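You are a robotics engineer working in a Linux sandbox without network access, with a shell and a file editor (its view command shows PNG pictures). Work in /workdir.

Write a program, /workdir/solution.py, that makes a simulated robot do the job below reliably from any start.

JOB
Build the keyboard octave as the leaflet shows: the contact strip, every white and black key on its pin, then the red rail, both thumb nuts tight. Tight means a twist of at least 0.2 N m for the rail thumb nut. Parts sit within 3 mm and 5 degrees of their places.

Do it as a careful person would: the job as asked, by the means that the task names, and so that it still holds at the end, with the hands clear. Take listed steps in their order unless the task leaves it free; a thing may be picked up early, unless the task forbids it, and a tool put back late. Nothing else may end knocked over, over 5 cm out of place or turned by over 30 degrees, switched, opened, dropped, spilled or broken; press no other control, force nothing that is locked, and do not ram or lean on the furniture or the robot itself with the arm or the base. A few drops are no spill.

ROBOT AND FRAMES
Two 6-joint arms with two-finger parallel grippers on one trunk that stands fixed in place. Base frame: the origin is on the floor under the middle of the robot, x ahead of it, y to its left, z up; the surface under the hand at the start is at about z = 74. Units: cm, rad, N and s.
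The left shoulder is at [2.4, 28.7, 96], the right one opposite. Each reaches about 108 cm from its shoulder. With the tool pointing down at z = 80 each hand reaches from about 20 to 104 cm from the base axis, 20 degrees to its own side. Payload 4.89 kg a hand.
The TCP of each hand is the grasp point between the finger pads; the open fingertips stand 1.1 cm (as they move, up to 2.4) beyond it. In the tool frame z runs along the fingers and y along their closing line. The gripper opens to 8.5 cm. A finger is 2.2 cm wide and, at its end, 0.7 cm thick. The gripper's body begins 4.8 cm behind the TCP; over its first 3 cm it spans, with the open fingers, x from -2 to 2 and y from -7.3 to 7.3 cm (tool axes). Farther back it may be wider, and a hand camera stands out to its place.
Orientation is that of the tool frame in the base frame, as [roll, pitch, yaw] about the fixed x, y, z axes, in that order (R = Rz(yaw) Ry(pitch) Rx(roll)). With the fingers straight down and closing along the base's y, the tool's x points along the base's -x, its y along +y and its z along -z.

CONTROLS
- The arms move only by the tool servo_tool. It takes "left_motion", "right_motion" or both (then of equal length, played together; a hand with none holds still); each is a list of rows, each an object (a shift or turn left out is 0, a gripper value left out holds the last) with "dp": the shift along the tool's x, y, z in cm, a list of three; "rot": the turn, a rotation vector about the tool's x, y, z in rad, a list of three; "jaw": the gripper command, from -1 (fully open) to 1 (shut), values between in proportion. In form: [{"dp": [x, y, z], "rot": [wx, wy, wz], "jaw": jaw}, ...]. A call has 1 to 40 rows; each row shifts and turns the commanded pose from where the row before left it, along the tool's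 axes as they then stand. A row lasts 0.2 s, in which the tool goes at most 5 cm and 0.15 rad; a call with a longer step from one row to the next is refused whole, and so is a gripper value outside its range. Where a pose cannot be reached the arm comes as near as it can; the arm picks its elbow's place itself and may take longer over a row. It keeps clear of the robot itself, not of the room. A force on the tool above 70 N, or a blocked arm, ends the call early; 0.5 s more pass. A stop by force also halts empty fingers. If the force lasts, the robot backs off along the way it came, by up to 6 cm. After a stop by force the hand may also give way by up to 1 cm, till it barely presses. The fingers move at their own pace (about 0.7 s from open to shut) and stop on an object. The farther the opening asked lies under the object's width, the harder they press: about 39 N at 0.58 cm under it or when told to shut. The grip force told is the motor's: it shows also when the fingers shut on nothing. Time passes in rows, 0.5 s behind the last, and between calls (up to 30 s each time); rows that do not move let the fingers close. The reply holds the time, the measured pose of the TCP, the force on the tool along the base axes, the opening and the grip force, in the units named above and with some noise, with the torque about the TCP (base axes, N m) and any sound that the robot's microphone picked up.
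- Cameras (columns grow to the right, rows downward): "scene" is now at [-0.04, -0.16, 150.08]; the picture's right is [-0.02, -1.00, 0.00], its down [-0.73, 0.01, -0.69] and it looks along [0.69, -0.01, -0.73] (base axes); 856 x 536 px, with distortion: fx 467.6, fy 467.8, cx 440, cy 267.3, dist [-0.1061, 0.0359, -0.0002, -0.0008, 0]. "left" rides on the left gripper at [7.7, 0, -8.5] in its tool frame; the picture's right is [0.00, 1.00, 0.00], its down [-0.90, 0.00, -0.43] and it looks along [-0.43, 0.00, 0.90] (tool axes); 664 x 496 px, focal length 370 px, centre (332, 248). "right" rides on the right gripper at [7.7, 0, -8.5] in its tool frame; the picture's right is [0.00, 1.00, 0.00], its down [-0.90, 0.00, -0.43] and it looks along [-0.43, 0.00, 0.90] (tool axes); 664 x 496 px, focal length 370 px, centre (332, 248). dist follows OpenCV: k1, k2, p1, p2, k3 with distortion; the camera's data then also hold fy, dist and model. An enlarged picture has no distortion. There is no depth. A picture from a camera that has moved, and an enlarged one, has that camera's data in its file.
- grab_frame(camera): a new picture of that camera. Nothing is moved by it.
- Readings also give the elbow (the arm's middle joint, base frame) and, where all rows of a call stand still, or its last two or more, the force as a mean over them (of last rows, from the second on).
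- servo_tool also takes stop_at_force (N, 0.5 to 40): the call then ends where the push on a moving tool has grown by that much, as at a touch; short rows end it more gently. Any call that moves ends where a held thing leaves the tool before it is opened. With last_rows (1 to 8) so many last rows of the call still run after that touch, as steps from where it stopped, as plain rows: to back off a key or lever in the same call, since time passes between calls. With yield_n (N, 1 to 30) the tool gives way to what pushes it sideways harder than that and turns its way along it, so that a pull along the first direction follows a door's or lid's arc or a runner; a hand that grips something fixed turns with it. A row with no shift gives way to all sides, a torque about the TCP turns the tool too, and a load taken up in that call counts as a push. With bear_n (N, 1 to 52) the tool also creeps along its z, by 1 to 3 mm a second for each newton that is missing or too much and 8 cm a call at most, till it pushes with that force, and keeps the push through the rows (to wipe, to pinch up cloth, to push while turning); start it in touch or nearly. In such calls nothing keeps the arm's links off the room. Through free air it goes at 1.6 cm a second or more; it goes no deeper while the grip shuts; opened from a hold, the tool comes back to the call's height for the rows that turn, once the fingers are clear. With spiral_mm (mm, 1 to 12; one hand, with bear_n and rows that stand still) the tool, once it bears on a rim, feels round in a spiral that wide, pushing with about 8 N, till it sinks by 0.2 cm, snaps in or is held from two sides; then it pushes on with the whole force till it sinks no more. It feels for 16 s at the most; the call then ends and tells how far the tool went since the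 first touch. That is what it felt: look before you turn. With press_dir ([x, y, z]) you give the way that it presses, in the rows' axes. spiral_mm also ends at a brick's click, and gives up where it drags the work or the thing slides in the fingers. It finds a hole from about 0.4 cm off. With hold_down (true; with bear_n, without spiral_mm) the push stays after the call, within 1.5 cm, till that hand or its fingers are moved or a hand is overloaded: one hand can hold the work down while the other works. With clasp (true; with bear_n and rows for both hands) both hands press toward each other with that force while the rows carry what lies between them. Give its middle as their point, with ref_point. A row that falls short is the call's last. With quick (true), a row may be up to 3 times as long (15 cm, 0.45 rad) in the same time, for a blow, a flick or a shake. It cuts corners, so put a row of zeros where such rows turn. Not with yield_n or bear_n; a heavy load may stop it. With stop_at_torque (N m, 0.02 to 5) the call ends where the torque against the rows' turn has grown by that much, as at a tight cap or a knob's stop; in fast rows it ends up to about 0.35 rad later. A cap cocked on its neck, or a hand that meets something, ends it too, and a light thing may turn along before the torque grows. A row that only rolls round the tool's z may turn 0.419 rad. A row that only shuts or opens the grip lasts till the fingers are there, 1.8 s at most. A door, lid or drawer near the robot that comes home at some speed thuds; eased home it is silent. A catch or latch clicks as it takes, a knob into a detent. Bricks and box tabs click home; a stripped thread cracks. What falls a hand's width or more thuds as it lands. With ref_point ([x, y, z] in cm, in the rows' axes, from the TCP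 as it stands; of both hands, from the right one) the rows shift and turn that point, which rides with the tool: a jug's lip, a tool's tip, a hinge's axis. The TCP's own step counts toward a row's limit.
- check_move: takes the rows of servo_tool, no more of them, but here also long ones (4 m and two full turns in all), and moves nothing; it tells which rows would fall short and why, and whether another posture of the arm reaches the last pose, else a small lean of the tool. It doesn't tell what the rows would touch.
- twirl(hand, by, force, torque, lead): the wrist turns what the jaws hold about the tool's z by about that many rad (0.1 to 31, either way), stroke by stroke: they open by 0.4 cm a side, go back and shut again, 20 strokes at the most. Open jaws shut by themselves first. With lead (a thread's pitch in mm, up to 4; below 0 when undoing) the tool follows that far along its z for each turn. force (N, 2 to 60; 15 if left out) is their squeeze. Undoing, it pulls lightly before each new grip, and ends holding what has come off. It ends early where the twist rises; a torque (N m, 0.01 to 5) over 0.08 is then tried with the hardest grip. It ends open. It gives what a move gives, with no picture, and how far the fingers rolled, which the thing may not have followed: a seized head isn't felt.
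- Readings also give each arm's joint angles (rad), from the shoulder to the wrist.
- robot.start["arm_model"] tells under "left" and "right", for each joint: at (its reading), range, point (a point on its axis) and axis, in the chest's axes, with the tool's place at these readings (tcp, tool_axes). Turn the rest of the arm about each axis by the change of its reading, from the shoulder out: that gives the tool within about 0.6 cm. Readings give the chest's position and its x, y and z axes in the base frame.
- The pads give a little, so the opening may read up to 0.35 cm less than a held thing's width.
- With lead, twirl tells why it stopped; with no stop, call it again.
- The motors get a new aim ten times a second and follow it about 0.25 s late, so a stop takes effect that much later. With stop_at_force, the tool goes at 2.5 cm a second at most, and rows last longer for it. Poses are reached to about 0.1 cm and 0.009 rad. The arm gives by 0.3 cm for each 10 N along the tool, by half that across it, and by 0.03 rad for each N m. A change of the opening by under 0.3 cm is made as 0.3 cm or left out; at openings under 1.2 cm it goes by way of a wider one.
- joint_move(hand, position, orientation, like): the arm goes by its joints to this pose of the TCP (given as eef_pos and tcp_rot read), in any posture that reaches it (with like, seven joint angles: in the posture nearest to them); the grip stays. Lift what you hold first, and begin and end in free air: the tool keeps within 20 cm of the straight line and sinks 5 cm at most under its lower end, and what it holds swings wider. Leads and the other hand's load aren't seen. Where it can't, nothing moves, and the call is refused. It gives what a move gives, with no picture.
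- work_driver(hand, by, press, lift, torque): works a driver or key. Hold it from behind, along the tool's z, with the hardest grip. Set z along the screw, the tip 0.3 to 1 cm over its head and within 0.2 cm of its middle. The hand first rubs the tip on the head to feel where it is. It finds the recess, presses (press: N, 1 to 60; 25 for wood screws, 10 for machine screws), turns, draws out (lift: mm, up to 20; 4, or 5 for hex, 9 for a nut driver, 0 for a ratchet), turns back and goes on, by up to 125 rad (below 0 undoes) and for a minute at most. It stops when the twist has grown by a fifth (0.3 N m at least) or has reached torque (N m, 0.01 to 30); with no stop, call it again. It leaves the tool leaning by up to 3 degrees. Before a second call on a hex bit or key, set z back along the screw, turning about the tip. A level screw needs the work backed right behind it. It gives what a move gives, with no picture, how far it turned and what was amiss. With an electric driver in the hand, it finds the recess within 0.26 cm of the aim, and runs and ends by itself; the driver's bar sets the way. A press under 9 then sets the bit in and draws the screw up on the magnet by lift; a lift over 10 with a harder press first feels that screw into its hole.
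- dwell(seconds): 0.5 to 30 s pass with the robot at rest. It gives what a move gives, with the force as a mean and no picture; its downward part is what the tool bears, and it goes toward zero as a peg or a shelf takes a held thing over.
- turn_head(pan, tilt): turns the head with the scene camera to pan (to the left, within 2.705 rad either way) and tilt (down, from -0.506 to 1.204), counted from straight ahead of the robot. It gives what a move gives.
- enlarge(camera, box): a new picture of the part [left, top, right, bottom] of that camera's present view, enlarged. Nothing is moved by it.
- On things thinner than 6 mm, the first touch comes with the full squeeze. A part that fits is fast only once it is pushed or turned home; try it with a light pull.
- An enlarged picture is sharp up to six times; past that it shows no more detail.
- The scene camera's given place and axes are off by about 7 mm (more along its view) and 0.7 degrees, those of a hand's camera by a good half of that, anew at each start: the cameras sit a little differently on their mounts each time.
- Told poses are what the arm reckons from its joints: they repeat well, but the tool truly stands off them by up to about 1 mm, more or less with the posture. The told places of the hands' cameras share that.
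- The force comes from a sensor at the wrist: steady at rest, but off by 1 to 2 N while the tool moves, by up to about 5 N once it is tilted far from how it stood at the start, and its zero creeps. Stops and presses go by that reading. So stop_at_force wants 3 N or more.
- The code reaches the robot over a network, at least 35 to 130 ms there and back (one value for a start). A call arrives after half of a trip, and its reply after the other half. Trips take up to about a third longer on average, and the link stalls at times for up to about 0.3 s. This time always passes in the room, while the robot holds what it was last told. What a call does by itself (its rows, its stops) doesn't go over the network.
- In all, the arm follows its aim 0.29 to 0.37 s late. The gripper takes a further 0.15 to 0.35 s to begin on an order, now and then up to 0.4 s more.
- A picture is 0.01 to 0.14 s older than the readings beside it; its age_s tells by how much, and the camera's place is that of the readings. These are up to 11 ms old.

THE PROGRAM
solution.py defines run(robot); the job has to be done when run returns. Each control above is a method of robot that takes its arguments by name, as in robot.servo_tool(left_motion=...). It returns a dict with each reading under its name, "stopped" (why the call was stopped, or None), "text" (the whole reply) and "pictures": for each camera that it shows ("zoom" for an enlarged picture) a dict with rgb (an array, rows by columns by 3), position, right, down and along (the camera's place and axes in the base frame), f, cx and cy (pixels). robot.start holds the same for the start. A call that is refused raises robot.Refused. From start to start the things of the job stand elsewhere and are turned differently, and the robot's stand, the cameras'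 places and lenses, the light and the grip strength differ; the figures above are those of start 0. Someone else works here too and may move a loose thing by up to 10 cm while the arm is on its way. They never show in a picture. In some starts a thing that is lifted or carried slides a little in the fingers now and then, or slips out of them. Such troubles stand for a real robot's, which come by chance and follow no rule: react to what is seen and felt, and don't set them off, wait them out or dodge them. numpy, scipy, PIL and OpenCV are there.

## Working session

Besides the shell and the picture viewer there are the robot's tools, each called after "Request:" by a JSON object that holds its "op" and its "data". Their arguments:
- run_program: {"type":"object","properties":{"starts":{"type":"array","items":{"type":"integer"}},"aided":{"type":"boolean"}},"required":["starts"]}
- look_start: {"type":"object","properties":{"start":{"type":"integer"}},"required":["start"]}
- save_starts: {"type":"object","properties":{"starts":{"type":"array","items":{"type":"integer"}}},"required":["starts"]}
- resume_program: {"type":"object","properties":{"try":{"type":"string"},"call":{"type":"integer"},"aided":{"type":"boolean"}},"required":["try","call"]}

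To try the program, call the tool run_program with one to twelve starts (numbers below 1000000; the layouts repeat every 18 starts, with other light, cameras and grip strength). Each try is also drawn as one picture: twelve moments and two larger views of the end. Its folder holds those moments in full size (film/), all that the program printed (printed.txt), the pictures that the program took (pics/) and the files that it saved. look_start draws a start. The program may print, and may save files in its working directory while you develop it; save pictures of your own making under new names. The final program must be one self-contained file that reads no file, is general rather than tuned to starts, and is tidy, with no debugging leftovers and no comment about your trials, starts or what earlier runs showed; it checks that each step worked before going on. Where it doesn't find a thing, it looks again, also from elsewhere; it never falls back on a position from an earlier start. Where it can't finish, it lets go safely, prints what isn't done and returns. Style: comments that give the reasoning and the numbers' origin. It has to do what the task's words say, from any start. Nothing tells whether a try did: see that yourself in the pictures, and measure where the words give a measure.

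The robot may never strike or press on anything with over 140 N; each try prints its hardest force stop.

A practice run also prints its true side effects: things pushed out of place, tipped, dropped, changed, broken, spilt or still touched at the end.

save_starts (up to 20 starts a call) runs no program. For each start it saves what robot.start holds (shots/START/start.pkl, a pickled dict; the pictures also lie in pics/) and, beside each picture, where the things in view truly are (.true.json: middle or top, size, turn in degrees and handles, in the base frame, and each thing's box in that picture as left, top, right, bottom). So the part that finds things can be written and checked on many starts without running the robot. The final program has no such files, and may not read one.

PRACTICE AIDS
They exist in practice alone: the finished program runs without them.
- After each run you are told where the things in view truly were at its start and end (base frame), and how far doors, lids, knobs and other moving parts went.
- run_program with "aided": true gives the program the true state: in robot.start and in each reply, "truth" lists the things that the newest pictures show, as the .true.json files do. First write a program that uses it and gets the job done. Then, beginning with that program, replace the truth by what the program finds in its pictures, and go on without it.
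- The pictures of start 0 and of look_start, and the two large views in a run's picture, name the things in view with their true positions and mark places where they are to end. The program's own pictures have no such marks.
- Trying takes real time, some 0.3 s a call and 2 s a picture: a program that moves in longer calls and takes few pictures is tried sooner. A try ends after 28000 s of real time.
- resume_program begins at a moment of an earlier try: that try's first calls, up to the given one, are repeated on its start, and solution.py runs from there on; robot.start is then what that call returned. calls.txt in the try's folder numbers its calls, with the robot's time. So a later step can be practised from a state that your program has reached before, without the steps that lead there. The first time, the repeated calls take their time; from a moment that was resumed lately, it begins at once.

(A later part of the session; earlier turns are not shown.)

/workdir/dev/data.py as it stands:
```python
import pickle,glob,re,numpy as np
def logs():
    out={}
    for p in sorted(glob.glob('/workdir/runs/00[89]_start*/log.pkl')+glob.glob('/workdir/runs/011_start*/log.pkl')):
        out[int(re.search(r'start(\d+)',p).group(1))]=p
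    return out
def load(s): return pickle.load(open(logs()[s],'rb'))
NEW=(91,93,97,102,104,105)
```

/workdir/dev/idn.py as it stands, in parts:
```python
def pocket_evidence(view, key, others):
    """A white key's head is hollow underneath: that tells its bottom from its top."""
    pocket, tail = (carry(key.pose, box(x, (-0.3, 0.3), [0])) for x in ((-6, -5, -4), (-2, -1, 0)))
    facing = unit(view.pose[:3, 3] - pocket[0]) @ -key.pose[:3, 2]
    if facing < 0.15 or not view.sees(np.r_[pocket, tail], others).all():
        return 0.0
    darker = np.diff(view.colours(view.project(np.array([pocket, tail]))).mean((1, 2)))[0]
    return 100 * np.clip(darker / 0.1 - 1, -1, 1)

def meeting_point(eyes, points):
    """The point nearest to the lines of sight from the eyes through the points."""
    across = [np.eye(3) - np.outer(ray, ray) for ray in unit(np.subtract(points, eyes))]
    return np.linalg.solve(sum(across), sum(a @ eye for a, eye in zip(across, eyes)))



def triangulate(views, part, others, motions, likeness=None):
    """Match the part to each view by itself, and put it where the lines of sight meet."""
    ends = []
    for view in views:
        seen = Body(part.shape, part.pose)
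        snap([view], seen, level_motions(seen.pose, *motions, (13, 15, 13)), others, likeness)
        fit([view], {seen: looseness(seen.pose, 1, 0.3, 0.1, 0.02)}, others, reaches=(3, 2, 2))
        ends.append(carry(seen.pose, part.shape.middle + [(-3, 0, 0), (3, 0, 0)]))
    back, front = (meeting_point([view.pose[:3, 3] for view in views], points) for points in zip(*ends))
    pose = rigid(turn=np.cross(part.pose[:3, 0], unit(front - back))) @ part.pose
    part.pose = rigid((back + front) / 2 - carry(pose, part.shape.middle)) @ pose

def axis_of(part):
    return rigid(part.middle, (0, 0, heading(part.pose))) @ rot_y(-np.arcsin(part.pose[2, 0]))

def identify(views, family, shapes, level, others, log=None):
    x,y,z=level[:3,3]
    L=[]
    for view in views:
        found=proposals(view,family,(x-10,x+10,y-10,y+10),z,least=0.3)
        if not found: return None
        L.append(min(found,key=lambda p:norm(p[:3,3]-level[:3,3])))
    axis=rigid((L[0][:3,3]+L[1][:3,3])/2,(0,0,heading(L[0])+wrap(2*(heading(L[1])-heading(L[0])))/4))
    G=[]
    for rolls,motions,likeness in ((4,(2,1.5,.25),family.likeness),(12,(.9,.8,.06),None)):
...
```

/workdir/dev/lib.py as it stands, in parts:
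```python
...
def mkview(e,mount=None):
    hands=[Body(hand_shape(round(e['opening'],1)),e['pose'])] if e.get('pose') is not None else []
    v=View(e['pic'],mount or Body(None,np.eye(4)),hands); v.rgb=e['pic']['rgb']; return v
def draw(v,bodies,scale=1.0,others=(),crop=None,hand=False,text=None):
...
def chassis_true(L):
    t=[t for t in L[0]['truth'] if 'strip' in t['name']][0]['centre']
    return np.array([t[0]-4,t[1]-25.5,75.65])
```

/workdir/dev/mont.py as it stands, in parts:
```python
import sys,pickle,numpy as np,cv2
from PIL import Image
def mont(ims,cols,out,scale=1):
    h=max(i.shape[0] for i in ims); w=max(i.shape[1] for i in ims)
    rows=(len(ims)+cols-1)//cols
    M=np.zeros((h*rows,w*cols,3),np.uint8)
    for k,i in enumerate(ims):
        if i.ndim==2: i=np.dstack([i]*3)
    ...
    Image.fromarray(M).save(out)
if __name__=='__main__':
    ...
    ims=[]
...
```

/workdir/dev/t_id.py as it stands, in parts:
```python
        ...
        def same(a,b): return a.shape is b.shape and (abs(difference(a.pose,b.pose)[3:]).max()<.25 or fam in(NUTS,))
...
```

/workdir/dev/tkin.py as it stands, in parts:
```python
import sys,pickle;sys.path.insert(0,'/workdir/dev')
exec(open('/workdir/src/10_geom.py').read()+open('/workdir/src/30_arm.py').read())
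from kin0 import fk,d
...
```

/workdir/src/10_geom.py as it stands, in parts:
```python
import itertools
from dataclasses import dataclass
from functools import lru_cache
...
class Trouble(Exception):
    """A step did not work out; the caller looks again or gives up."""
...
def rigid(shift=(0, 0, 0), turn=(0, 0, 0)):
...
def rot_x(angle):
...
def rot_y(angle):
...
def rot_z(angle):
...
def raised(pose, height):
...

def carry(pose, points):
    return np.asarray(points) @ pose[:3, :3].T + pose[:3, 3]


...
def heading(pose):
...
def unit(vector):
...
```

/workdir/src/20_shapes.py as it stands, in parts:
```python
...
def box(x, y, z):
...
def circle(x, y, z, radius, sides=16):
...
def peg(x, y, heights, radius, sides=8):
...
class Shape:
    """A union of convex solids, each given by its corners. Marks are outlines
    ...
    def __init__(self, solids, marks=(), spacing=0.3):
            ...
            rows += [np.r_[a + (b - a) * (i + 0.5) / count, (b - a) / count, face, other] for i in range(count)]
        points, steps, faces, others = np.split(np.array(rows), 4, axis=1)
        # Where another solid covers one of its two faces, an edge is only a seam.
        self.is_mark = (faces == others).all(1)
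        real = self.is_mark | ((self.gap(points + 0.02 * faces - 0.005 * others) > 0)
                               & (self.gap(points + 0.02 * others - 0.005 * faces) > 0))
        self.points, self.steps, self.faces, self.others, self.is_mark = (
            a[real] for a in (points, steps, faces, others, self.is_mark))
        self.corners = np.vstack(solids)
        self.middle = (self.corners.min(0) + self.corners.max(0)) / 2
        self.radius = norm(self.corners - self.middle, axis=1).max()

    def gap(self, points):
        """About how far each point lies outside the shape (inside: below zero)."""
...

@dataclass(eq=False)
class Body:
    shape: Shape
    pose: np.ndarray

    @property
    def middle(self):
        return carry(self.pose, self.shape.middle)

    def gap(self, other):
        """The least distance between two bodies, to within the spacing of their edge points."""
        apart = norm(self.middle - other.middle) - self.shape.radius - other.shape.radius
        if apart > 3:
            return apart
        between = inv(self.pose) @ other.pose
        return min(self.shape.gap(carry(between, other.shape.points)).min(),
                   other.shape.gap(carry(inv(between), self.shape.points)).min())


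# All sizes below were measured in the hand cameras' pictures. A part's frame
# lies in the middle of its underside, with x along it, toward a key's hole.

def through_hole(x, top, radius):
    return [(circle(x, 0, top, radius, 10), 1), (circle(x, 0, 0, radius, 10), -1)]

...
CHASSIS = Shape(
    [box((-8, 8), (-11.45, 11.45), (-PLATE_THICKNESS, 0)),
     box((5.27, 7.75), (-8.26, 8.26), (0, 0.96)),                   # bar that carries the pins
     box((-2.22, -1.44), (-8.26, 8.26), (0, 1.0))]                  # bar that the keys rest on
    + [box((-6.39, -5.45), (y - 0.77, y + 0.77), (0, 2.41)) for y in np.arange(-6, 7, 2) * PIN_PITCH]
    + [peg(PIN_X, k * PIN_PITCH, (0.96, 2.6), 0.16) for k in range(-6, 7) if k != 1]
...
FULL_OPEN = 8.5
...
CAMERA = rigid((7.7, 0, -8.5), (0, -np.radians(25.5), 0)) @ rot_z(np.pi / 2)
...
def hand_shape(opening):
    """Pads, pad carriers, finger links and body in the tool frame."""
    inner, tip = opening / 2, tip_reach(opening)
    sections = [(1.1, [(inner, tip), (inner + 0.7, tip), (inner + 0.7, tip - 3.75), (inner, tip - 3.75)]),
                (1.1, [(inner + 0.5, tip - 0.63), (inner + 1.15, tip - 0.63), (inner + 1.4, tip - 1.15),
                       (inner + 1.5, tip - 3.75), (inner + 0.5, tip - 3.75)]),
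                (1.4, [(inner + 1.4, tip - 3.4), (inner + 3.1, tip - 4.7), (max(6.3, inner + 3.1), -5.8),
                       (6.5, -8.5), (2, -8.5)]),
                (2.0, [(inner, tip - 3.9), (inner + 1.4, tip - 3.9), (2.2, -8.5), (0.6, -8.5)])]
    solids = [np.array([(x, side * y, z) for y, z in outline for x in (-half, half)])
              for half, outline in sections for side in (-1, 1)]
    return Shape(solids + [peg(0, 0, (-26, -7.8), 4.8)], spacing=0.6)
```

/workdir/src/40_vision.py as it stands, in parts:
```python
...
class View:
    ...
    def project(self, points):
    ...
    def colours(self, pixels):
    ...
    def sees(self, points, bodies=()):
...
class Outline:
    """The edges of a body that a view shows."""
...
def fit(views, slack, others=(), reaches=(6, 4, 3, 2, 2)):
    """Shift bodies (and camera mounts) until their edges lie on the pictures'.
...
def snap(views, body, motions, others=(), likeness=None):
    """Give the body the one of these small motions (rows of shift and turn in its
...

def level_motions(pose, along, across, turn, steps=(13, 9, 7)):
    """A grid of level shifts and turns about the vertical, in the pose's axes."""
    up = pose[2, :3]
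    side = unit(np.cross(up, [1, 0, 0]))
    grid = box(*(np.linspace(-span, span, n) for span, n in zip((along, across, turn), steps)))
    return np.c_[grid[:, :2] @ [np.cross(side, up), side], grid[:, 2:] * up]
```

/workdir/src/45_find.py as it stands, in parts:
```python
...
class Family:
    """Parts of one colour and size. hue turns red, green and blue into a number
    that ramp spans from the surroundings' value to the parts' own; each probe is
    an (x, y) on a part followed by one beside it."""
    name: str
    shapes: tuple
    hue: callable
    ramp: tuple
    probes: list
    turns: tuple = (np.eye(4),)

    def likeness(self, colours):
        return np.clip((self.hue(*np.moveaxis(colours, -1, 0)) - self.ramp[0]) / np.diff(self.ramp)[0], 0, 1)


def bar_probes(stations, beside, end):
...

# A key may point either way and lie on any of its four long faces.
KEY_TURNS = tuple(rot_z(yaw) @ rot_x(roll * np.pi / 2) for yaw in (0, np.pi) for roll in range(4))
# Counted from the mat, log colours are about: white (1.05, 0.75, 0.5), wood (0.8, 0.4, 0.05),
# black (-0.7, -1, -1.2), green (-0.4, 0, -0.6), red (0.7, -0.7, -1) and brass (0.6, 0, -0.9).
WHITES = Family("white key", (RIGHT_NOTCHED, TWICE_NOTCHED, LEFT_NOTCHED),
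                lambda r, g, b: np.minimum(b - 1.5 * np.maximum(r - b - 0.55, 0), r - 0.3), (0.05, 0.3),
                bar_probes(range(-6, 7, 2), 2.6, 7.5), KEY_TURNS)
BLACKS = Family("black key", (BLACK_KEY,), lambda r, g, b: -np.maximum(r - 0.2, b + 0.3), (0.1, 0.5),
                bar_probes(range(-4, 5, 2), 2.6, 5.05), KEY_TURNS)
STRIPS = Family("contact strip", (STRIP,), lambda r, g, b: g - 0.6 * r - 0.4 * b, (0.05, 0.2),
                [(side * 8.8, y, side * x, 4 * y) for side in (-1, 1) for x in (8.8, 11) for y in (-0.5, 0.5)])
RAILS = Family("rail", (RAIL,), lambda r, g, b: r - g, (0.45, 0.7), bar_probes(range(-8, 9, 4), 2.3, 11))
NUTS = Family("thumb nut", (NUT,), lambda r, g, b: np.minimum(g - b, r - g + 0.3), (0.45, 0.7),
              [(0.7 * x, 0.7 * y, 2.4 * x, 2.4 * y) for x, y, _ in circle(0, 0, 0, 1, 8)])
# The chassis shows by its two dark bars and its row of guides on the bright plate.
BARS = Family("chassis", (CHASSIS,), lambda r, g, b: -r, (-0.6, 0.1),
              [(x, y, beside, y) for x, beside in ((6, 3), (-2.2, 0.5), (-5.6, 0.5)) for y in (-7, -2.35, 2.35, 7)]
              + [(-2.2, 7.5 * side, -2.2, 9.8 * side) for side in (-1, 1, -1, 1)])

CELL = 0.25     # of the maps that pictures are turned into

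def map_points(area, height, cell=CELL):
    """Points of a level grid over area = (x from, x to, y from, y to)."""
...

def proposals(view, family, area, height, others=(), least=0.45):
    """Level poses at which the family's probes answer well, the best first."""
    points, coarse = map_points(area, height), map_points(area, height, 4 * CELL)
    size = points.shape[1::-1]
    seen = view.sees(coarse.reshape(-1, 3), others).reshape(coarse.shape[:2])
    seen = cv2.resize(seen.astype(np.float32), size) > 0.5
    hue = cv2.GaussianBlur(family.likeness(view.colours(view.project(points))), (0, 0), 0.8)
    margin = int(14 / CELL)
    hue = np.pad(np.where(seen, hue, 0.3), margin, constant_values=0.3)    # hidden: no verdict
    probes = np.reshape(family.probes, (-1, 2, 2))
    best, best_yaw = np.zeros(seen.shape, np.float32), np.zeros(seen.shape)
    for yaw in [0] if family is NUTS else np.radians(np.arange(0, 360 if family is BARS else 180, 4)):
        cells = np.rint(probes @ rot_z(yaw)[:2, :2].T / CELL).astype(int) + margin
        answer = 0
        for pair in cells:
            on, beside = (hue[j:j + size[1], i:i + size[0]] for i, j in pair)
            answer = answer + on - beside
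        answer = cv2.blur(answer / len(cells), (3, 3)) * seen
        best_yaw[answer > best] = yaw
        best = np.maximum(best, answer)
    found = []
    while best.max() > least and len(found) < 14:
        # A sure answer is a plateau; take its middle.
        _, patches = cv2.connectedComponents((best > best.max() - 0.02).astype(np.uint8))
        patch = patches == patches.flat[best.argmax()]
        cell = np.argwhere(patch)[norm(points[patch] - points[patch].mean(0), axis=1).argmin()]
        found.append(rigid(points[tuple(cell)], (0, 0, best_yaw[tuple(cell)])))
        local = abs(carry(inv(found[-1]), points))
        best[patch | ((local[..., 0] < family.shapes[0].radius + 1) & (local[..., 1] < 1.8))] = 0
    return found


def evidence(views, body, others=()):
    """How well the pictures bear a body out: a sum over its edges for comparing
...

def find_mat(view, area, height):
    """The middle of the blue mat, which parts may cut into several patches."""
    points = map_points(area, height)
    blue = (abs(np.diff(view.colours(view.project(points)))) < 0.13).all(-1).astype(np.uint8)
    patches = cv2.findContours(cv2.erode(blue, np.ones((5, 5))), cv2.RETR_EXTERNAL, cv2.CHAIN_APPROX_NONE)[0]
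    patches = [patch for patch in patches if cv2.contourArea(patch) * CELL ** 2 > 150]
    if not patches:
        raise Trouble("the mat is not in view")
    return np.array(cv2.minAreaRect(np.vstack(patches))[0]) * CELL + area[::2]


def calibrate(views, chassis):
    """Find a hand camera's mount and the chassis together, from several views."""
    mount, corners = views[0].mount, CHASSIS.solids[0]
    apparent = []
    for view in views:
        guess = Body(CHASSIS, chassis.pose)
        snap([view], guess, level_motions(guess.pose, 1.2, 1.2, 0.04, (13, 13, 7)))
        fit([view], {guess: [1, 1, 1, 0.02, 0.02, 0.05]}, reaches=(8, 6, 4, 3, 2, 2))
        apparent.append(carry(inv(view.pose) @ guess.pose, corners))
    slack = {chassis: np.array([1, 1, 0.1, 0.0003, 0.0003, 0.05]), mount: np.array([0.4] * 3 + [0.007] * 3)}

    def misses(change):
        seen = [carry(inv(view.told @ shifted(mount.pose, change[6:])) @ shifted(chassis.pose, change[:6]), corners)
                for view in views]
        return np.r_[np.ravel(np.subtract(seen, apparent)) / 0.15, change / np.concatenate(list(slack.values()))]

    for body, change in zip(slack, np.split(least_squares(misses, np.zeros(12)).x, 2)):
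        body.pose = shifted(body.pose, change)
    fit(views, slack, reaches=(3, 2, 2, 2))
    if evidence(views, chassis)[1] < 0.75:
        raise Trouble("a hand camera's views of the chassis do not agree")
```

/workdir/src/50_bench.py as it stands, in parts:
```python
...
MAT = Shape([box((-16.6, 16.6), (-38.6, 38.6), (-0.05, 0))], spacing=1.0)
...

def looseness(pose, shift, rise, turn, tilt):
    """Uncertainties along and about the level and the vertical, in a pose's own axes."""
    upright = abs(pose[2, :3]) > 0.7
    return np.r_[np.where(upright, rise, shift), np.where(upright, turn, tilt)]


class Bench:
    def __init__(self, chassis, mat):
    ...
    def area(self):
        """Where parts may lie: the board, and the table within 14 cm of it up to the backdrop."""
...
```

View /workdir/pics/m.png

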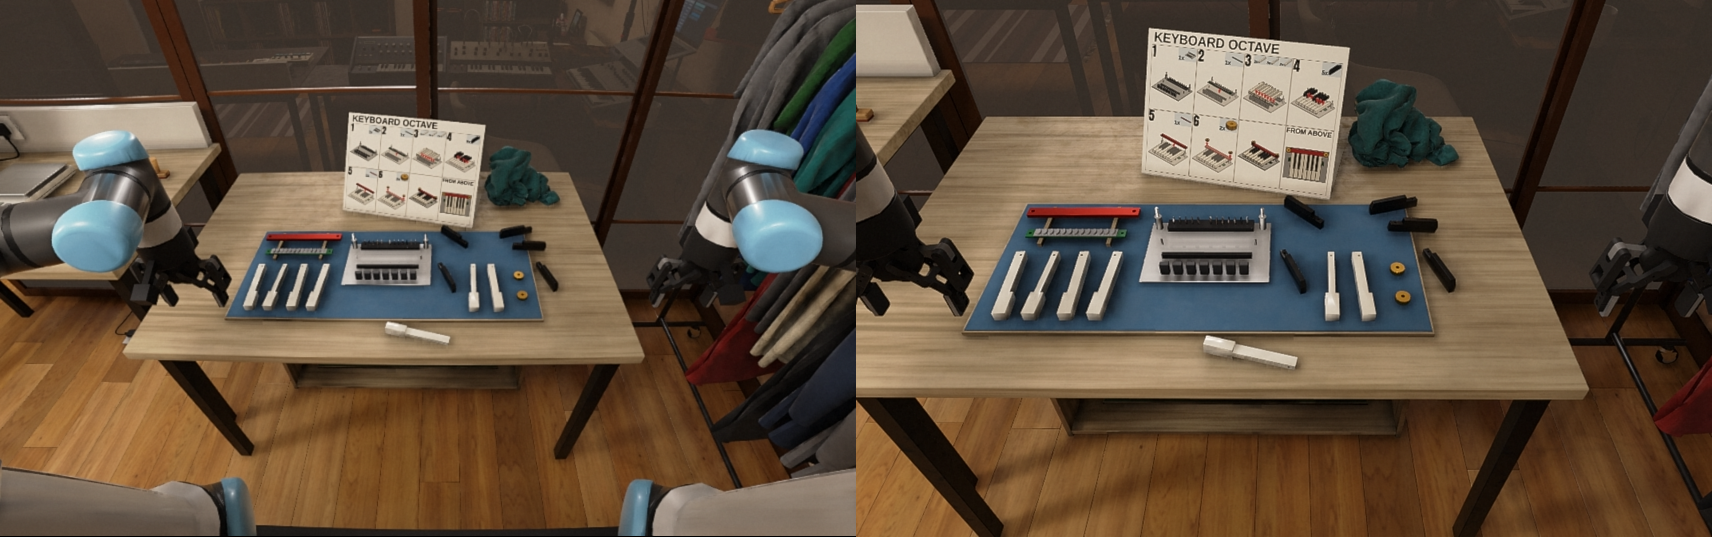

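```bash
cd /workdir; python - <<'E'
p='src/20_shapes.py'; s=open(p).read()
a=s.index('    def gap(self, other):'); b=s.index('# All sizes below')
s=s[:a]+'''    def gap(self, other):
        """The least distance between two bodies, to within the spacing of their edge points."""
        mine, theirs = carry(self.pose, self.shape.corners), carry(other.pose, other.shape.corners)
        apart = np.maximum(mine.min(0) - theirs.max(0), theirs.min(0) - mine.max(0)).max()
        if apart > 3:
            return apart
        return min(one.shape.gap(carry(inv(one.pose) @ two.pose, two.shape.hull)).min()
                   for one, two in ((self, other), (other, self)))


def clear(bodies, obstacles, margin):
    return all(body.gap(obstacle) > margin for obstacle in obstacles for body in bodies)


'''+s[b:]
s=s.replace('''        self.corners = np.vstack(solids)
''','''        self.corners = np.vstack(solids)
        self.hull = np.r_[self.corners, self.points]
''')
s=s.replace('''    """Pads, pad carriers, finger links and body in the tool frame."""''','''    """Pads, pad carriers, finger links, body and camera in the tool frame."""''')
s=s.replace('''    return Shape(solids + [peg(0, 0, (-26, -7.8), 4.8)], spacing=0.6)
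''','''    camera = carry(CAMERA, box((-3, 3), (-2.2, 2.2), (-3.5, -0.1)))
    return Shape(solids + [peg(0, 0, (-26, -7.8), 4.8), camera], spacing=0.6)


def hand_at(pose, opening):
    return Body(hand_shape(round(float(np.clip(opening, 0, FULL_OPEN)), 1)), pose)
''')
open(p,'w').write(s)

p='src/10_geom.py'; s=open(p).read()
s=s.replace('''def carry(pose, points):''','''def backed_off(pose, distance):
    return pose @ rigid((0, 0, -distance))


def carry(pose, points):''')
s=s.replace("import itertools\n","import itertools\n")
open(p,'w').write(s)

p='src/45_find.py'; s=open(p).read()
s=s.replace('''    is an (x, y) on a part followed by one beside it."""''','XX')
s=s.replace('''an (x, y) on a part followed by one beside it."""''','''an (x, y) on a part followed by one beside it. Parts are gripped at one of the
    stations along them (the best first), with the fingertips depth below their top.
    symmetry is how many turns about the vertical leave a part the same."""''')
s=s.replace('''    turns: tuple = (np.eye(4),)
''','''    stations: tuple = (0,)
    depth: float = 0.75
    symmetry: int = 1
''')
s=s.replace('''# A key may point either way and lie on any of its four long faces.
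KEY_TURNS = tuple(rot_z(yaw) @ rot_x(roll * np.pi / 2) for yaw in (0, np.pi) for roll in range(4))
''','')
s=s.replace("bar_probes(range(-6, 7, 2), 2.6, 7.5), KEY_TURNS)","bar_probes(range(-6, 7, 2), 2.6, 7.5), stations=(1, -0.6, 2.6, 4.2, -5))")
s=s.replace("bar_probes(range(-4, 5, 2), 2.6, 5.05), KEY_TURNS)","bar_probes(range(-4, 5, 2), 2.6, 5.05), stations=(0, -1.6, 1, -3.2, 4))")
s=s.replace("for x in (8.8, 11) for y in (-0.5, 0.5)])","for x in (8.8, 11) for y in (-0.5, 0.5)],\n                stations=(0, 2, -2), depth=0.55, symmetry=2)")
s=s.replace("bar_probes(range(-8, 9, 4), 2.3, 11))","bar_probes(range(-8, 9, 4), 2.3, 11),\n               stations=(0, 1.2, -1.2, 3, -3, 5, -5, 7, -7), symmetry=2)")
s=s.replace("for x, y, _ in circle(0, 0, 0, 1, 8)])","for x, y, _ in circle(0, 0, 0, 1, 8)], depth=1.1, symmetry=8)")
s=s.replace('''CELL = 0.25 ''','''

@dataclass(eq=False)
class Part(Body):
    family: Family

    @property
    def axis(self):
        """A pose in the part's middle that has its heading and pitch, but no roll."""
        return rigid(self.middle, (0, 0, heading(self.pose))) @ rot_y(-np.arcsin(self.pose[2, 0]))

    @property
    def roll(self):
        return np.arctan2(self.pose[2, 1], self.pose[2, 2])

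    @property
    def quarter(self):
        """Which of its long faces is up: 0 for the top, else in quarter turns from there."""
        return round(self.roll / (np.pi / 2))


CELL = 0.25 ''')
a=s.index('def find_mat'); b=s.index('def calibrate')
s=s[:a]+'''def pocket_evidence(view, key, others):
    """A white key's head is hollow underneath, which tells its bottom from its top:
    the pocket is 0.1 to 0.2 darker than the tail, the top of the head is not."""
    pocket, tail = (carry(key.pose, box(x, (-0.3, 0.3), [0])) for x in ((-6, -5, -4), (-2, -1, 0)))
    facing = unit(view.pose[:3, 3] - pocket[0]) @ -key.pose[:3, 2]
    if facing < 0.15 or not view.sees(np.r_[pocket, tail], others).all():
        return 0.0
    darker = np.diff(view.colours(view.project(np.array([pocket, tail]))).mean((1, 2)))[0]
    return 100 * np.clip(darker / 0.05 - 1, -1, 1)


def meeting_point(eyes, points):
    """The point nearest to the lines of sight from the eyes through the points."""
    across = [np.eye(3) - np.outer(ray, ray) for ray in unit(np.subtract(points, eyes))]
    return np.linalg.solve(sum(across), sum(a @ eye for a, eye in zip(across, eyes)))


def triangulate(views, part, others, span, likeness):
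    """Match the part to each view by itself, then put it where the lines of sight meet."""
    ends, turn = [], part.family is not NUTS
    for view in views:
        seen = Body(part.shape, part.pose)
        snap([view], seen, level_motions(seen.pose, *span[:2], span[2] * turn), others, likeness)
        fit([view], {seen: looseness(seen.pose, 1, 0.3, 0.1 if turn else 0.001, 0.02)}, others, reaches=(3, 2, 2))
        ends.append(carry(seen.pose, part.shape.middle + [(-3, 0, 0), (3, 0, 0)]))
    back, front = (meeting_point([view.pose[:3, 3] for view in views], points) for points in zip(*ends))
    pose = rigid(turn=np.cross(part.pose[:3, 0], unit(front - back)) * turn) @ part.pose
    part.pose = rigid((back + front) / 2 - carry(pose, part.shape.middle)) @ pose
    fit(views, {part: [1, 1, 1, 0.15, 0.1, 0.1]}, others)


def identify(views, family, shapes, axis, others):
    """The kind and pose that best explain two views near a rough axis, or None.
    A wide search over the four faces comes first, then a narrow one over finer rolls."""
    is_key, merits = family.symmetry == 1, {}
    for rolls, span, likeness in ((4, (2, 1.5, 0.25), family.likeness), (12, (0.9, 0.8, 0.06), None)):
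        turns = box([0], (0, np.pi), np.arange(rolls) * 2 * np.pi / rolls) if is_key else np.zeros((1, 3))
        for shape, (_, yaw, roll) in itertools.product(shapes, turns):
            part = Part(shape, axis @ rot_z(yaw) @ rot_x(roll) @ rigid(-shape.middle), family)
            triangulate(views, part, others, span, likeness)
            # Any three long edges look much alike, and a key seldom rests on an edge.
            merits[part] = evidence(views, part, others)[0] * (1 - 0.2 * np.sin(2 * part.roll) ** 2)
            if family is WHITES:
                merits[part] += sum(pocket_evidence(view, part, others) for view in views)
        best = max(merits, key=merits.get)
        axis = best.axis
    return best if evidence(views, best, others)[1] > 0.6 else None


def blueness(colours):
    """1 where the hue is the mat's, in light or shadow."""
    return (abs(np.diff(colours)) < 0.13).all(-1).astype(np.uint8)


def find_mat(view, area, height):
    """The middle of the blue mat, which parts may cut into several patches."""
    blue = blueness(view.colours(view.project(map_points(area, height))))
    patches = cv2.findContours(cv2.erode(blue, np.ones((5, 5))), cv2.RETR_EXTERNAL, cv2.CHAIN_APPROX_NONE)[0]
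    patches = [patch for patch in patches if cv2.contourArea(patch) * CELL ** 2 > 150]
    if not patches:
        raise Trouble("the mat is not in view")
    return np.array(cv2.minAreaRect(np.vstack(patches))[0]) * CELL + area[::2]


'''+s[b:]
s=s.replace("level_motions(guess.pose, 1.2, 1.2, 0.04, (13, 13, 7))","level_motions(guess.pose, 1.5, 1.5, 0.04)")
open(p,'w').write(s)

p='src/40_vision.py'; s=open(p).read()
s=s.replace("def level_motions(pose, along, across, turn, steps=(13, 9, 7)):","def level_motions(pose, along, across, turn):")
s=s.replace("for span, n in zip((along, across, turn), steps)))","for span, n in ((along, 13), (across, 15), (turn, 13))))")
s+='''

def looseness(pose, shift, rise, turn, tilt):
    """Uncertainties along and about the level and the vertical, in a pose's own axes."""
    upright = abs(pose[2, :3]) > 0.7
    return np.r_[np.where(upright, rise, shift), np.where(upright, turn, tilt)]
'''
open(p,'w').write(s)
E
cat > dev/t_head.py <<'E'
exec(open('/workdir/dev/lib.py').read())
cal=pickle.load(open('/workdir/dev/cal.pkl','rb'))
ims=[]
for s in logs():
    L=load(s); C=chassis_true(L); m=Body(None,np.eye(4))
    v=mkview(L[1],m); t=mkview(L[3],m); t0=time.time()
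    xy=find_mat(v,(45,115,-62,62),75.05)
    mat=Body(MAT,rigid((*xy,75.05)))
    P=proposals(v,BARS,(xy[0]-17,xy[0]+17,xy[1]-39,xy[1]+39),76.6,least=.3)
    ch=Body(CHASSIS,raised(P[0],-.95))
    snap([t],ch,level_motions(ch.pose,1.5,1.5,.1)); fit([t],{ch:looseness(ch.pose,1,.01,.1,.001)})
    b=evidence([t],ch)[1]
    true=cal[s,'right'][1]
    e0=ch.pose[:2,3]-C[:2]
    corr=true@inv(ch.pose); m.pose=inv(v.told)@corr@v.told; ch.pose=true
    mat.pose=corr@mat.pose; e1=mat.pose[:2,3]-C[:2]+[2,0]
    snap([v],mat,level_motions(mat.pose,1,1,.03),[ch],blueness)
    fit([v,t],{mat:looseness(mat.pose,1,.01,.03,.001),m:[.7,.7,.7,.012,.012,.012],ch:np.full(6,1e-4)},reaches=(3,2,2))
    e2=np.r_[mat.pose[:2,3]-C[:2]+[2,0],np.degrees(heading(mat.pose))]
    # hand views
    V=[mkview(e,Body(None,cal[s,e['hand']][0])) for e in L[5:] if e['tag']=='calib']
    snap(V,mat,level_motions(mat.pose,.6,.6,.015),[ch],blueness)
    fit(V,{mat:looseness(mat.pose,.3,.01,.005,.0001)},[ch],reaches=(3,2,2))
    e3=np.r_[mat.pose[:2,3]-C[:2]+[2,0],np.degrees(heading(mat.pose))]
    worst=0
    for k,f in {'white':WHITES,'black':BLACKS,'strip':STRIPS,'nut':NUTS,'hinge':RAILS}.items():
        T=np.array([x['centre'] for x in L[0]['truth'] if k in x['name']])
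        P=proposals(v,f,(xy[0]-31,xy[0]+27,xy[1]-53,xy[1]+53),76.5,[ch])[:len(T)]
        d=[norm(T[:,:2]-p[:2,3],axis=1).min() for p in P]; 
        if len(P)<len(T) or max(d)>2.2: print('  ',k,np.round(d,1))
    print(s,len(P),round(b,2),e0.round(1),e1.round(1),e2.round(2),e3.round(2),round(time.time()-t0,1))
E
python - <<'E'
s=open('/workdir/src/50_bench.py').read()
a=s.index('@dataclass(eq=False)\nclass Part'); 
open('/workdir/src/50_bench.py','w').write(s[:a])
E
python dev/t_head.py
```

```text
19 1 0.91 [-1.1 -0. ] [-0.  -0.2] [-0.07 -0.49  0.15] [ 0.1  -0.34  0.09] 1.6
   black [ 1.3  2.2  2.6  0.3 39.6]
23 1 0.93 [0.8 1.6] [-0.2  0.3] [-0.2   0.06 -0.25] [-0.01 -0.01 -0.04] 1.6
   black [ 1.9  2.9  0.5  1.2 31.3]
32 1 0.93 [-0.4  0.1] [-0.2 -0. ] [-0.14  0.06 -0.17] [-0.03  0.02  0.17] 1.5
36 1 0.93 [ 1.9 -0.2] [-0.1 -0.2] [-0.01 -0.07 -0.04] [ 0.01 -0.25  0.3 ] 1.5
40 1 0.94 [-0.2  0.9] [-0.1  0.3] [ 0.13  0.18 -0.11] [ 0.08  0.11 -0.18] 1.6
44 1 0.91 [0.1 0.7] [-0.  0.] [ 0.06 -0.16 -0.11] [ 0.05 -0.03 -0.13] 1.5
   black [ 0.8  1.9  3.6 67.2 20.7]
47 1 0.87 [ 1.3 -0.6] [ 0.1 -0. ] [ 0.17  0.04 -0.2 ] [ 0.1   0.03 -0.18] 1.5
   white [ 0.2  0.7  0.6  0.4  0.4  0.4 14.6]
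   black [ 1.2  3.1  2.   2.2 16.2]
51 1 0.83 [-1.6 -0.4] [-0.  -0.2] [-0.34 -0.2  -0.16] [-0.03  0.12  0.34] 1.4
   black [1.  0.5 0.8 1.5 3.8]
56 1 0.85 [ 0.1 -1. ] [-0.2 -0.5] [-0.04 -0.06  0.02] [ 0.05 -0.22 -0.12] 1.6
60 1 0.89 [-1.3 -1.9] [-0.1 -0.4] [-0.31  0.01 -0.31] [ 0.02 -0.39  0.06] 1.5
   black [ 2.4  0.9  1.5 54.3  1.8]
66 1 0.91 [-2.1  0.7] [-0.2  0. ] [-0.34 -0.13 -0.13] [ 0.01 -0.1   0.15] 1.8
   black [ 0.6  3.5  0.9  3.2 24.9]
75 1 0.92 [ 1.2 -2.3] [-0.  -0.2] [ 0.12  0.09 -0.12] [-0.03  0.03  0.07] 1.5
79 1 0.97 [1.  0.6] [-0.1 -0. ] [-0.13  0.14  0.28] [-0.11 -0.03  0.06] 1.6
   white [ 7.5  2.3 24.6 27.2 13.8 24.6 31.2]
   black [ 9.3 12.2 14.5 20.5 12.6]
   strip [32.8]
   nut [76.4]
   hinge [32.4]
102 1 0.28 [11.2 28.8] [-10.2 -30.8] [-10.41 -30.77   3.29] [ -9.88 -30.16   4.02] 1.6
   black [ 1.9  2.6  1.   0.4 31.1]
104 1 0.87 [ 0.5 -0.3] [-0.4 -0.2] [-0.11 -0.06  0.03] [-0.71 -0.66 -0.83] 1.6
   black [ 1.2  3.   1.6  1.9 39.7]
105 1 0.7 [1.7 0.1] [-0.3 -0.1] [-0.23  0.05  0.15] [-0.16  0.02 -0.03] 1.6
91 1 0.96 [-0.3 -0. ] [-0.1 -0.1] [-0.05 -0.15  0.01] [-0.06 -0.07  0.01] 1.8
   black [ 0.4  3.2  0.7 61.   3. ]
93 1 0.93 [-0.5 -0.4] [-0.1  0.3] [-0.03  0.05 -0.01] [-0.02  0.15 -0.  ] 1.3
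97 1 0.92 [1.7 1.6] [-0.   0.1] [0.12 0.11 0.01] [0.1  0.16 0.03] 1.6
```

```bash
cd /workdir; cat > dev/t_x.py <<'E'
exec(open('/workdir/dev/lib.py').read())
ims=[]
for s in (102,47,75,51,104,66):
    L=load(s); C=chassis_true(L); m=Body(None,np.eye(4))
    v=mkview(L[1],m); xy=C[:2]-[2,0]
    im=cv2.resize((255*(v.rgb/255.)**.75).astype(np.uint8),None,fx=1.2,fy=1.2)
    for f,z,col,n in ((BARS,76.6,(255,0,255),3),(BLACKS,76.5,(255,255,0),8)):
        for k,p in enumerate(proposals(v,f,(xy[0]-31,xy[0]+27,xy[1]-53,xy[1]+53),z,least=.3)[:n]):
            a,b=(v.project(carry(p,[(-4,0,0),(4,0,0)]))*1.2).astype(int); cv2.line(im,a,b,col,1); cv2.putText(im,str(k),b,0,.5,col,1)
    ims.append(im[180:500,60:920])
mont(ims,2,'pics/m.png')
E
python dev/t_x.py
```

```text
(no output)
```

View /workdir/pics/m.png

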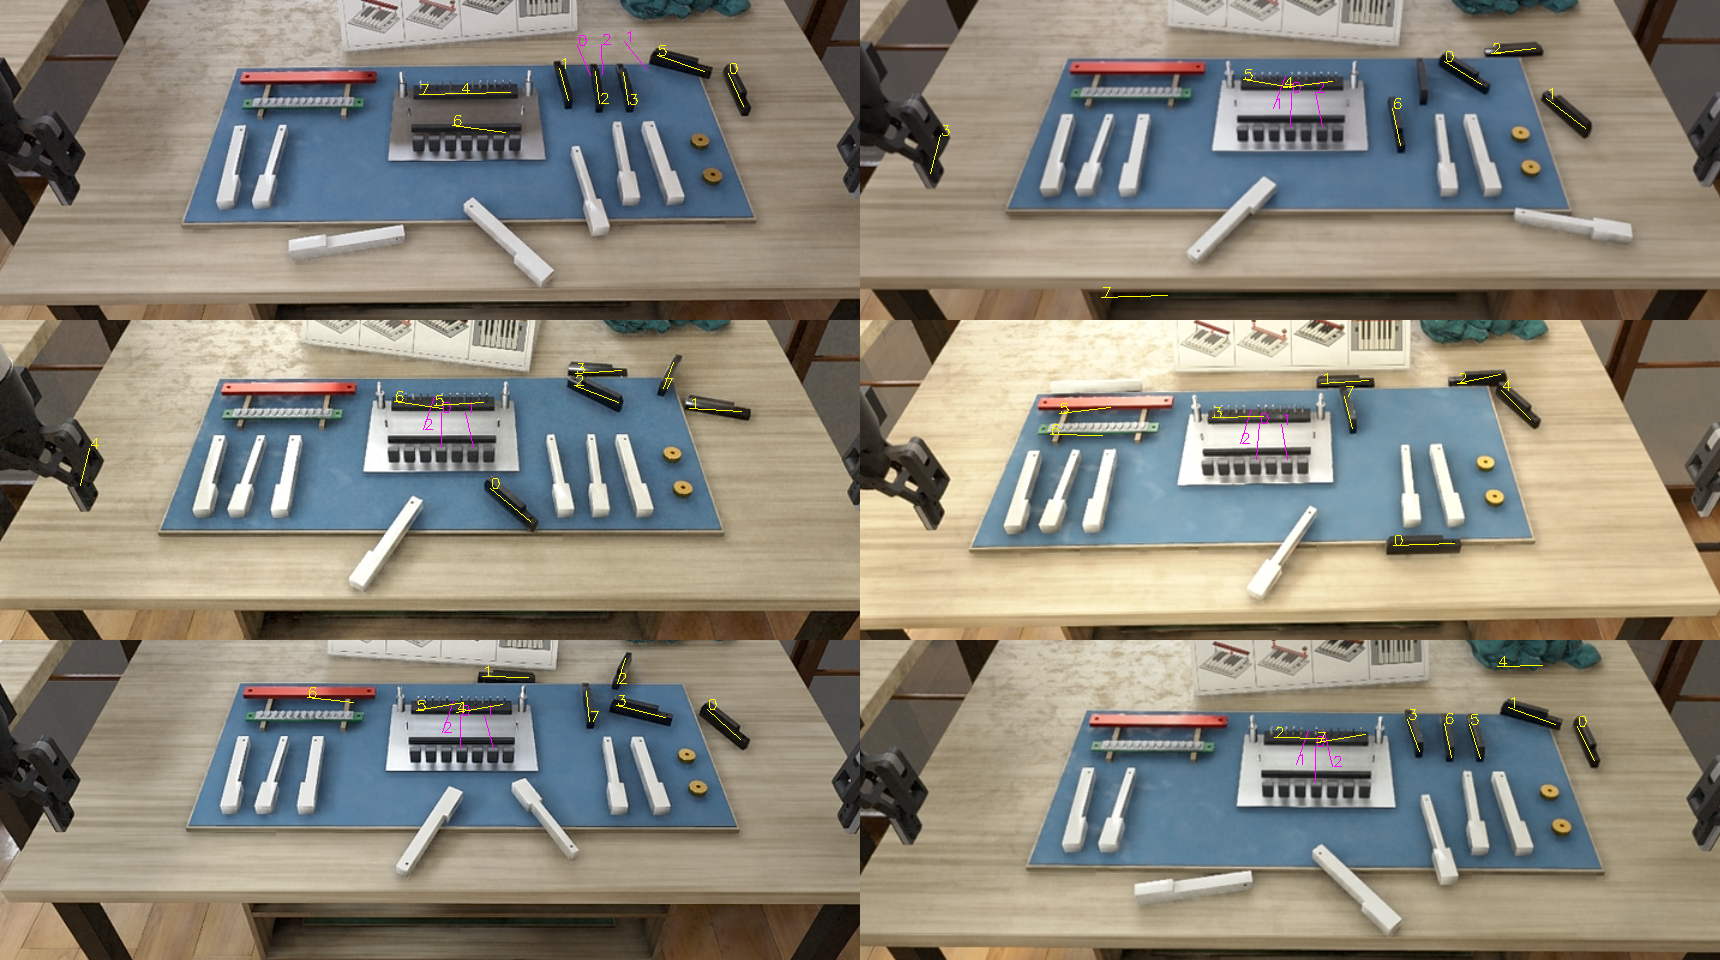

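```bash
cd /workdir; python - <<'E'
p='src/45_find.py'; s=open(p).read()
a=s.index('# The chassis shows by'); b=s.index('@dataclass(eq=False)\nclass Part')
s=s[:a]+'''# The chassis' plate mirrors the room, bright or dark; it shows as a rectangle that is not blue.
PLATES = Family("chassis", (CHASSIS,), lambda r, g, b: np.maximum(abs(g - r), abs(b - g)), (0.08, 0.18),
                [(7 * side, y, 9.5 * side, y) for side in (-1, 1) for y in (-7, -2.5, 2.5, 7)]
                + [(x, 10.5 * side, x, 12.5 * side) for side in (-1, 1) for x in (-6, -3, 0, 3)])


'''+s[b:]
s=s.replace("np.arange(0, 360 if family is BARS else 180, 4)","np.arange(0, 180, 4)")
s=s.replace('''def proposals(view, family, area, height, others=(), least=0.45):
    """Level poses at which the family's probes answer well, the best first."""''','''def proposals(view, family, area, height):
    """Level poses at which the family's probes answer well, as (answer, pose), the best first."""''')
s=s.replace("view.sees(coarse.reshape(-1, 3), others)","view.sees(coarse.reshape(-1, 3))")
s=s.replace("while best.max() > least and len(found) < 14:","while best.max() > 0.3 and len(found) < 20:")
s=s.replace('''        found.append(rigid(points[tuple(cell)], (0, 0, best_yaw[tuple(cell)])))
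        local = abs(carry(inv(found[-1]), points))''','''        pose = rigid(points[tuple(cell)], (0, 0, best_yaw[tuple(cell)]))
        found.append((best.max(), pose))
        local = abs(carry(inv(pose), points))''')
s=s.replace('''def calibrate(''','''def find_chassis(view, area, height):
    """The chassis, standing at that height; a rectangle alone leaves open which way round."""
    guesses = [Body(CHASSIS, pose @ rot_z(yaw))
               for _, pose in proposals(view, PLATES, area, height)[:3] for yaw in (0, np.pi)]
    for guess in guesses:
        snap([view], guess, level_motions(guess.pose, 2, 2, 0.1))
        fit([view], {guess: looseness(guess.pose, 1, 0.01, 0.1, 0.001)}, reaches=(3, 2, 2))
    best = max(guesses, key=lambda guess: evidence([view], guess)[0], default=None)
    if best is None or evidence([view], best)[1] < 0.55:
        raise Trouble("the chassis is not in view")
    return best


def calibrate(''')
open(p,'w').write(s)
E
cat > dev/t_head.py <<'E'
exec(open('/workdir/dev/lib.py').read())
cal=pickle.load(open('/workdir/dev/cal.pkl','rb'))
ims=[]
for s in logs():
    L=load(s); C=chassis_true(L); m=Body(None,np.eye(4))
    v=mkview(L[1],m); t=mkview(L[3],m); t0=time.time()
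    xy=find_mat(v,(45,115,-62,62),75.05)
    mat=Body(MAT,rigid((*xy,75.05)))
    area=(xy[0]-17,xy[0]+17,xy[1]-39,xy[1]+39)
    P=proposals(v,PLATES,area,75.65)
    ch=find_chassis(v,area,75.65)
    b=evidence([v],ch)
    true=cal[s,'right'][1]
    e0=np.r_[ch.pose[:2,3]-C[:2],np.degrees(heading(ch.pose))]
    corr=true@inv(ch.pose); m.pose=inv(v.told)@corr@v.told; ch.pose=true
    mat.pose=corr@mat.pose
    snap([v],mat,level_motions(mat.pose,1,1,.03),[ch],blueness)
    e2=np.r_[mat.pose[:2,3]-C[:2]+[2,0],np.degrees(heading(mat.pose))]
    V=[mkview(e,Body(None,cal[s,e['hand']][0])) for e in L[5:]]
    snap(V,mat,level_motions(mat.pose,.9,.9,.015),[ch],blueness)
    fit(V,{mat:looseness(mat.pose,.3,.01,.005,.0001)},[ch],reaches=(2,2))
    e3=np.r_[mat.pose[:2,3]-C[:2]+[2,0],np.degrees(heading(mat.pose))]
    print(s,[round(float(p[0]),2) for p in P[:3]],np.round(b,2),e0.round(1),e2.round(2),e3.round(2),round(time.time()-t0,1))
E
python dev/t_head.py
```

```text
19 [1.0, 0.67, 0.57] [534.86   0.95] [-1.1 -0.  -0.1] [-0.04 -0.93  0.63] [ 0.1  -0.12 -0.03] 1.4
23 [0.98, 0.66, 0.49] [568.61   0.97] [ 0.8  1.6 -0.8] [-0.19  0.37 -0.73] [-0.07 -0.06 -0.22] 1.4
32 [0.97, 0.66, 0.6] [558.96   0.95] [-0.4  0.1  0.2] [-0.1  -0.03  0.27] [-0.07  0.06 -0.04] 1.3
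36 [0.96, 0.64, 0.53] [572.38   0.97] [ 1.9 -0.2  0.6] [-0.13 -0.17 -0.04] [-0.03 -0.06 -0.08] 1.6
40 [0.99, 0.66, 0.49] [555.1    0.97] [-0.2  0.9 -0.1] [-0.06  0.4  -0.39] [ 0.1   0.13 -0.07] 1.2
44 [0.96, 0.67, 0.59] [527.62   0.96] [0.1 0.7 0.4] [ 0.19 -0.39  0.03] [ 0.12  0.   -0.07] 1.1
47 [0.96, 0.65, 0.62] [505.72   0.97] [ 1.3 -0.6  0.1] [ 0.11  0.14 -0.24] [ 0.13  0.01 -0.05] 1.3
51 [1.0, 0.67, 0.59] [449.84   0.94] [-1.7 -0.6  0.8] [-0.05 -0.76  0.61] [-0.02  0.21 -0.01] 1.2
56 [0.93, 0.64, 0.62] [514.61   0.97] [ 0.2 -1.  -0. ] [-0.27 -0.26  0.45] [ 0.01 -0.14 -0.11] 1.4
60 [1.0, 0.67, 0.5] [536.44   0.95] [-1.3 -2.  -0.2] [-0.34 -0.36 -0.04] [ 0.05 -0.2  -0.1 ] 1.1
66 [0.99, 0.67, 0.49] [589.03   0.98] [-2.2  0.7 -0.1] [-0.17  0.02 -0.38] [-0.   -0.08 -0.07] 1.3
75 [0.95, 0.64, 0.59] [576.56   0.97] [ 1.2 -2.2 -0.4] [ 0.   -0.19  0.41] [-0.    0.08  0.07] 1.1
79 [0.99, 0.65, 0.6] [602.63   0.97] [0.9 0.6 0.5] [-0.09  0.13  0.26] [-0.12  0.01  0.01] 1.1
102 [0.98, 0.66, 0.54] [612.87   0.99] [-0.7 -1.   0.3] [ 0.05 -0.36 -0.24] [ 0.12 -0.1  -0.13] 1.3
104 [0.98, 0.66, 0.6] [600.87   0.98] [ 0.4 -0.4 -0.2] [-0.16 -0.06  0.11] [-0.06 -0.96  0.  ] 1.1
105 [0.93, 0.61, 0.56] [402.82   0.92] [ 1.8 -0.  -0. ] [-0.76 -0.96  0.36] [-0.17 -0.17  0.01] 1.6
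91 [0.99, 0.66, 0.58] [552.55   0.95] [-0.4 -0.1 -0.3] [ 0.17 -0.18  0.05] [ 0.    0.05 -0.01] 1.7
93 [0.98, 0.66, 0.62] [562.2    0.94] [-0.5 -0.4 -0.6] [-0.04  0.31  0.03] [-0.02  0.13  0.09] 1.2
97 [0.95, 0.6, 0.59] [516.32   0.98] [1.7 1.6 0.8] [-0.13  0.27 -0.21] [0.07 0.12 0.03] 1.5
```

```bash
cd /workdir; cat > dev/t_x.py <<'E'
exec(open('/workdir/dev/lib.py').read())
cal=pickle.load(open('/workdir/dev/cal.pkl','rb'))
s=104; L=load(s); C=chassis_true(L); mat=Body(MAT,rigid(C+[-2,0,-.6]))
ims=[draw(mkview(L[i],Body(None,cal[s,L[i]['hand']][0])),[mat],.8) for i in (11,12,21,22,25,26)]
mont(ims,3,'pics/m.png')
E
python dev/t_x.py
```

```text
(no output)
```

View /workdir/pics/m.png

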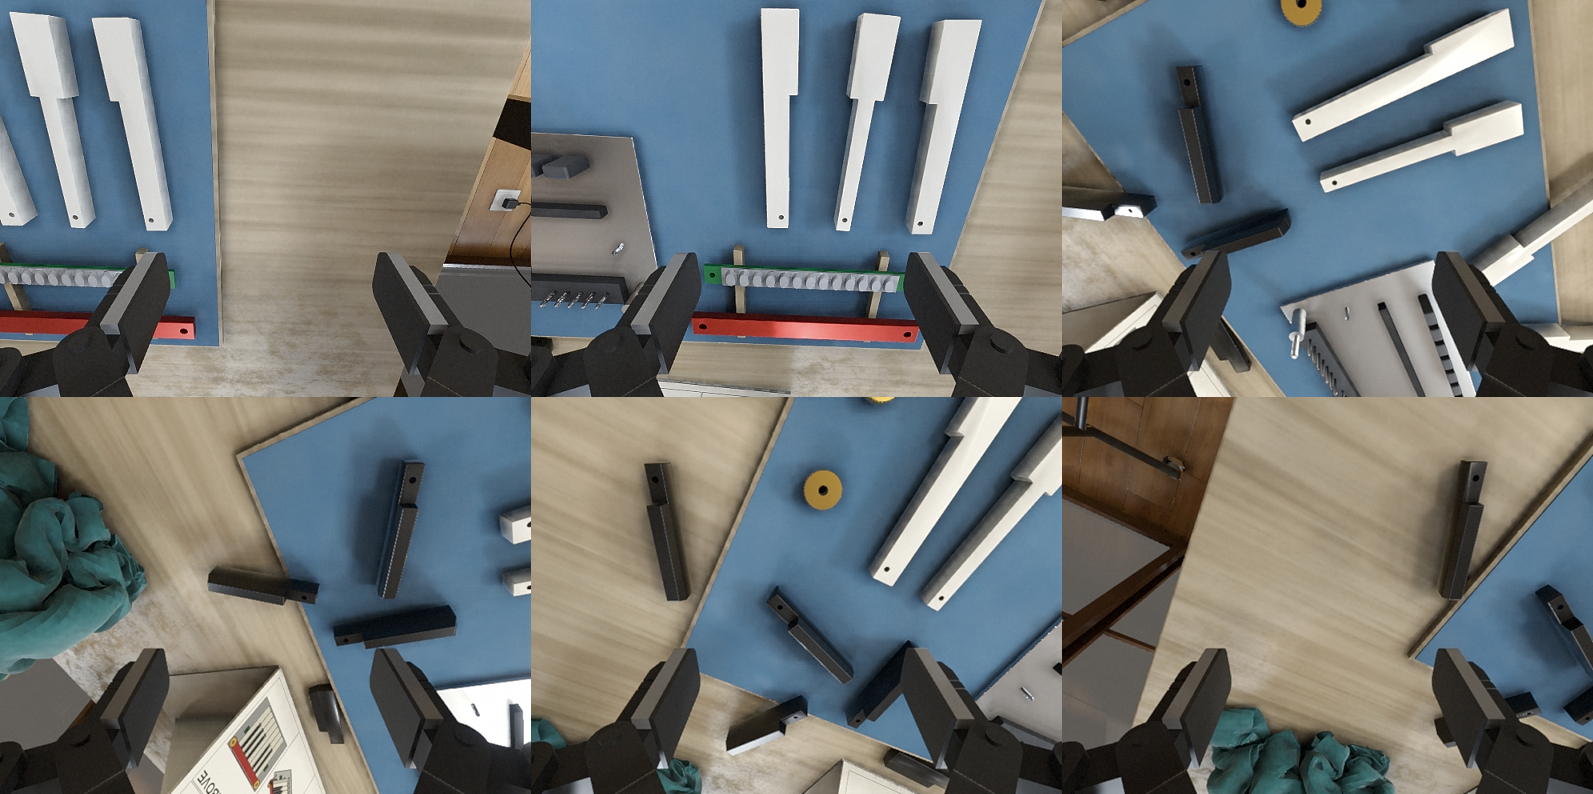

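```bash
cd /workdir; cat >> dev/t_x.py <<'E'
for s in (104,91):
  L=load(s); C=chassis_true(L); mat=Body(MAT,rigid(C+[-2,0,-.6])); print(C,len(MAT.points))
  for i in (11,12,21,22):
    v=mkview(L[i],Body(None,cal[s,L[i]['hand']][0])); o=Outline(v,mat); P=carry(mat.pose,MAT.points)
    print(len(o.points),v.sees(P).sum(),v.sees(P,[mat]).sum())
print([(t['name'],t['centre']) for t in load(104)[0]['truth']][:3])
E
python dev/t_x.py
```

```text
[86.   -1.   75.65] 452
0 0 0
0 0 0
0 0 0
0 0 0
[81.   14.   75.65] 452
51 104 52
76 153 77
75 148 109
60 118 118
[('contact strip', [90.0, 24.5, 76.6]), ('red hinge rail', [96.0, 24.5, 76.5]), ('right notched white key', [77.0, 32.5, 76.0])]
```

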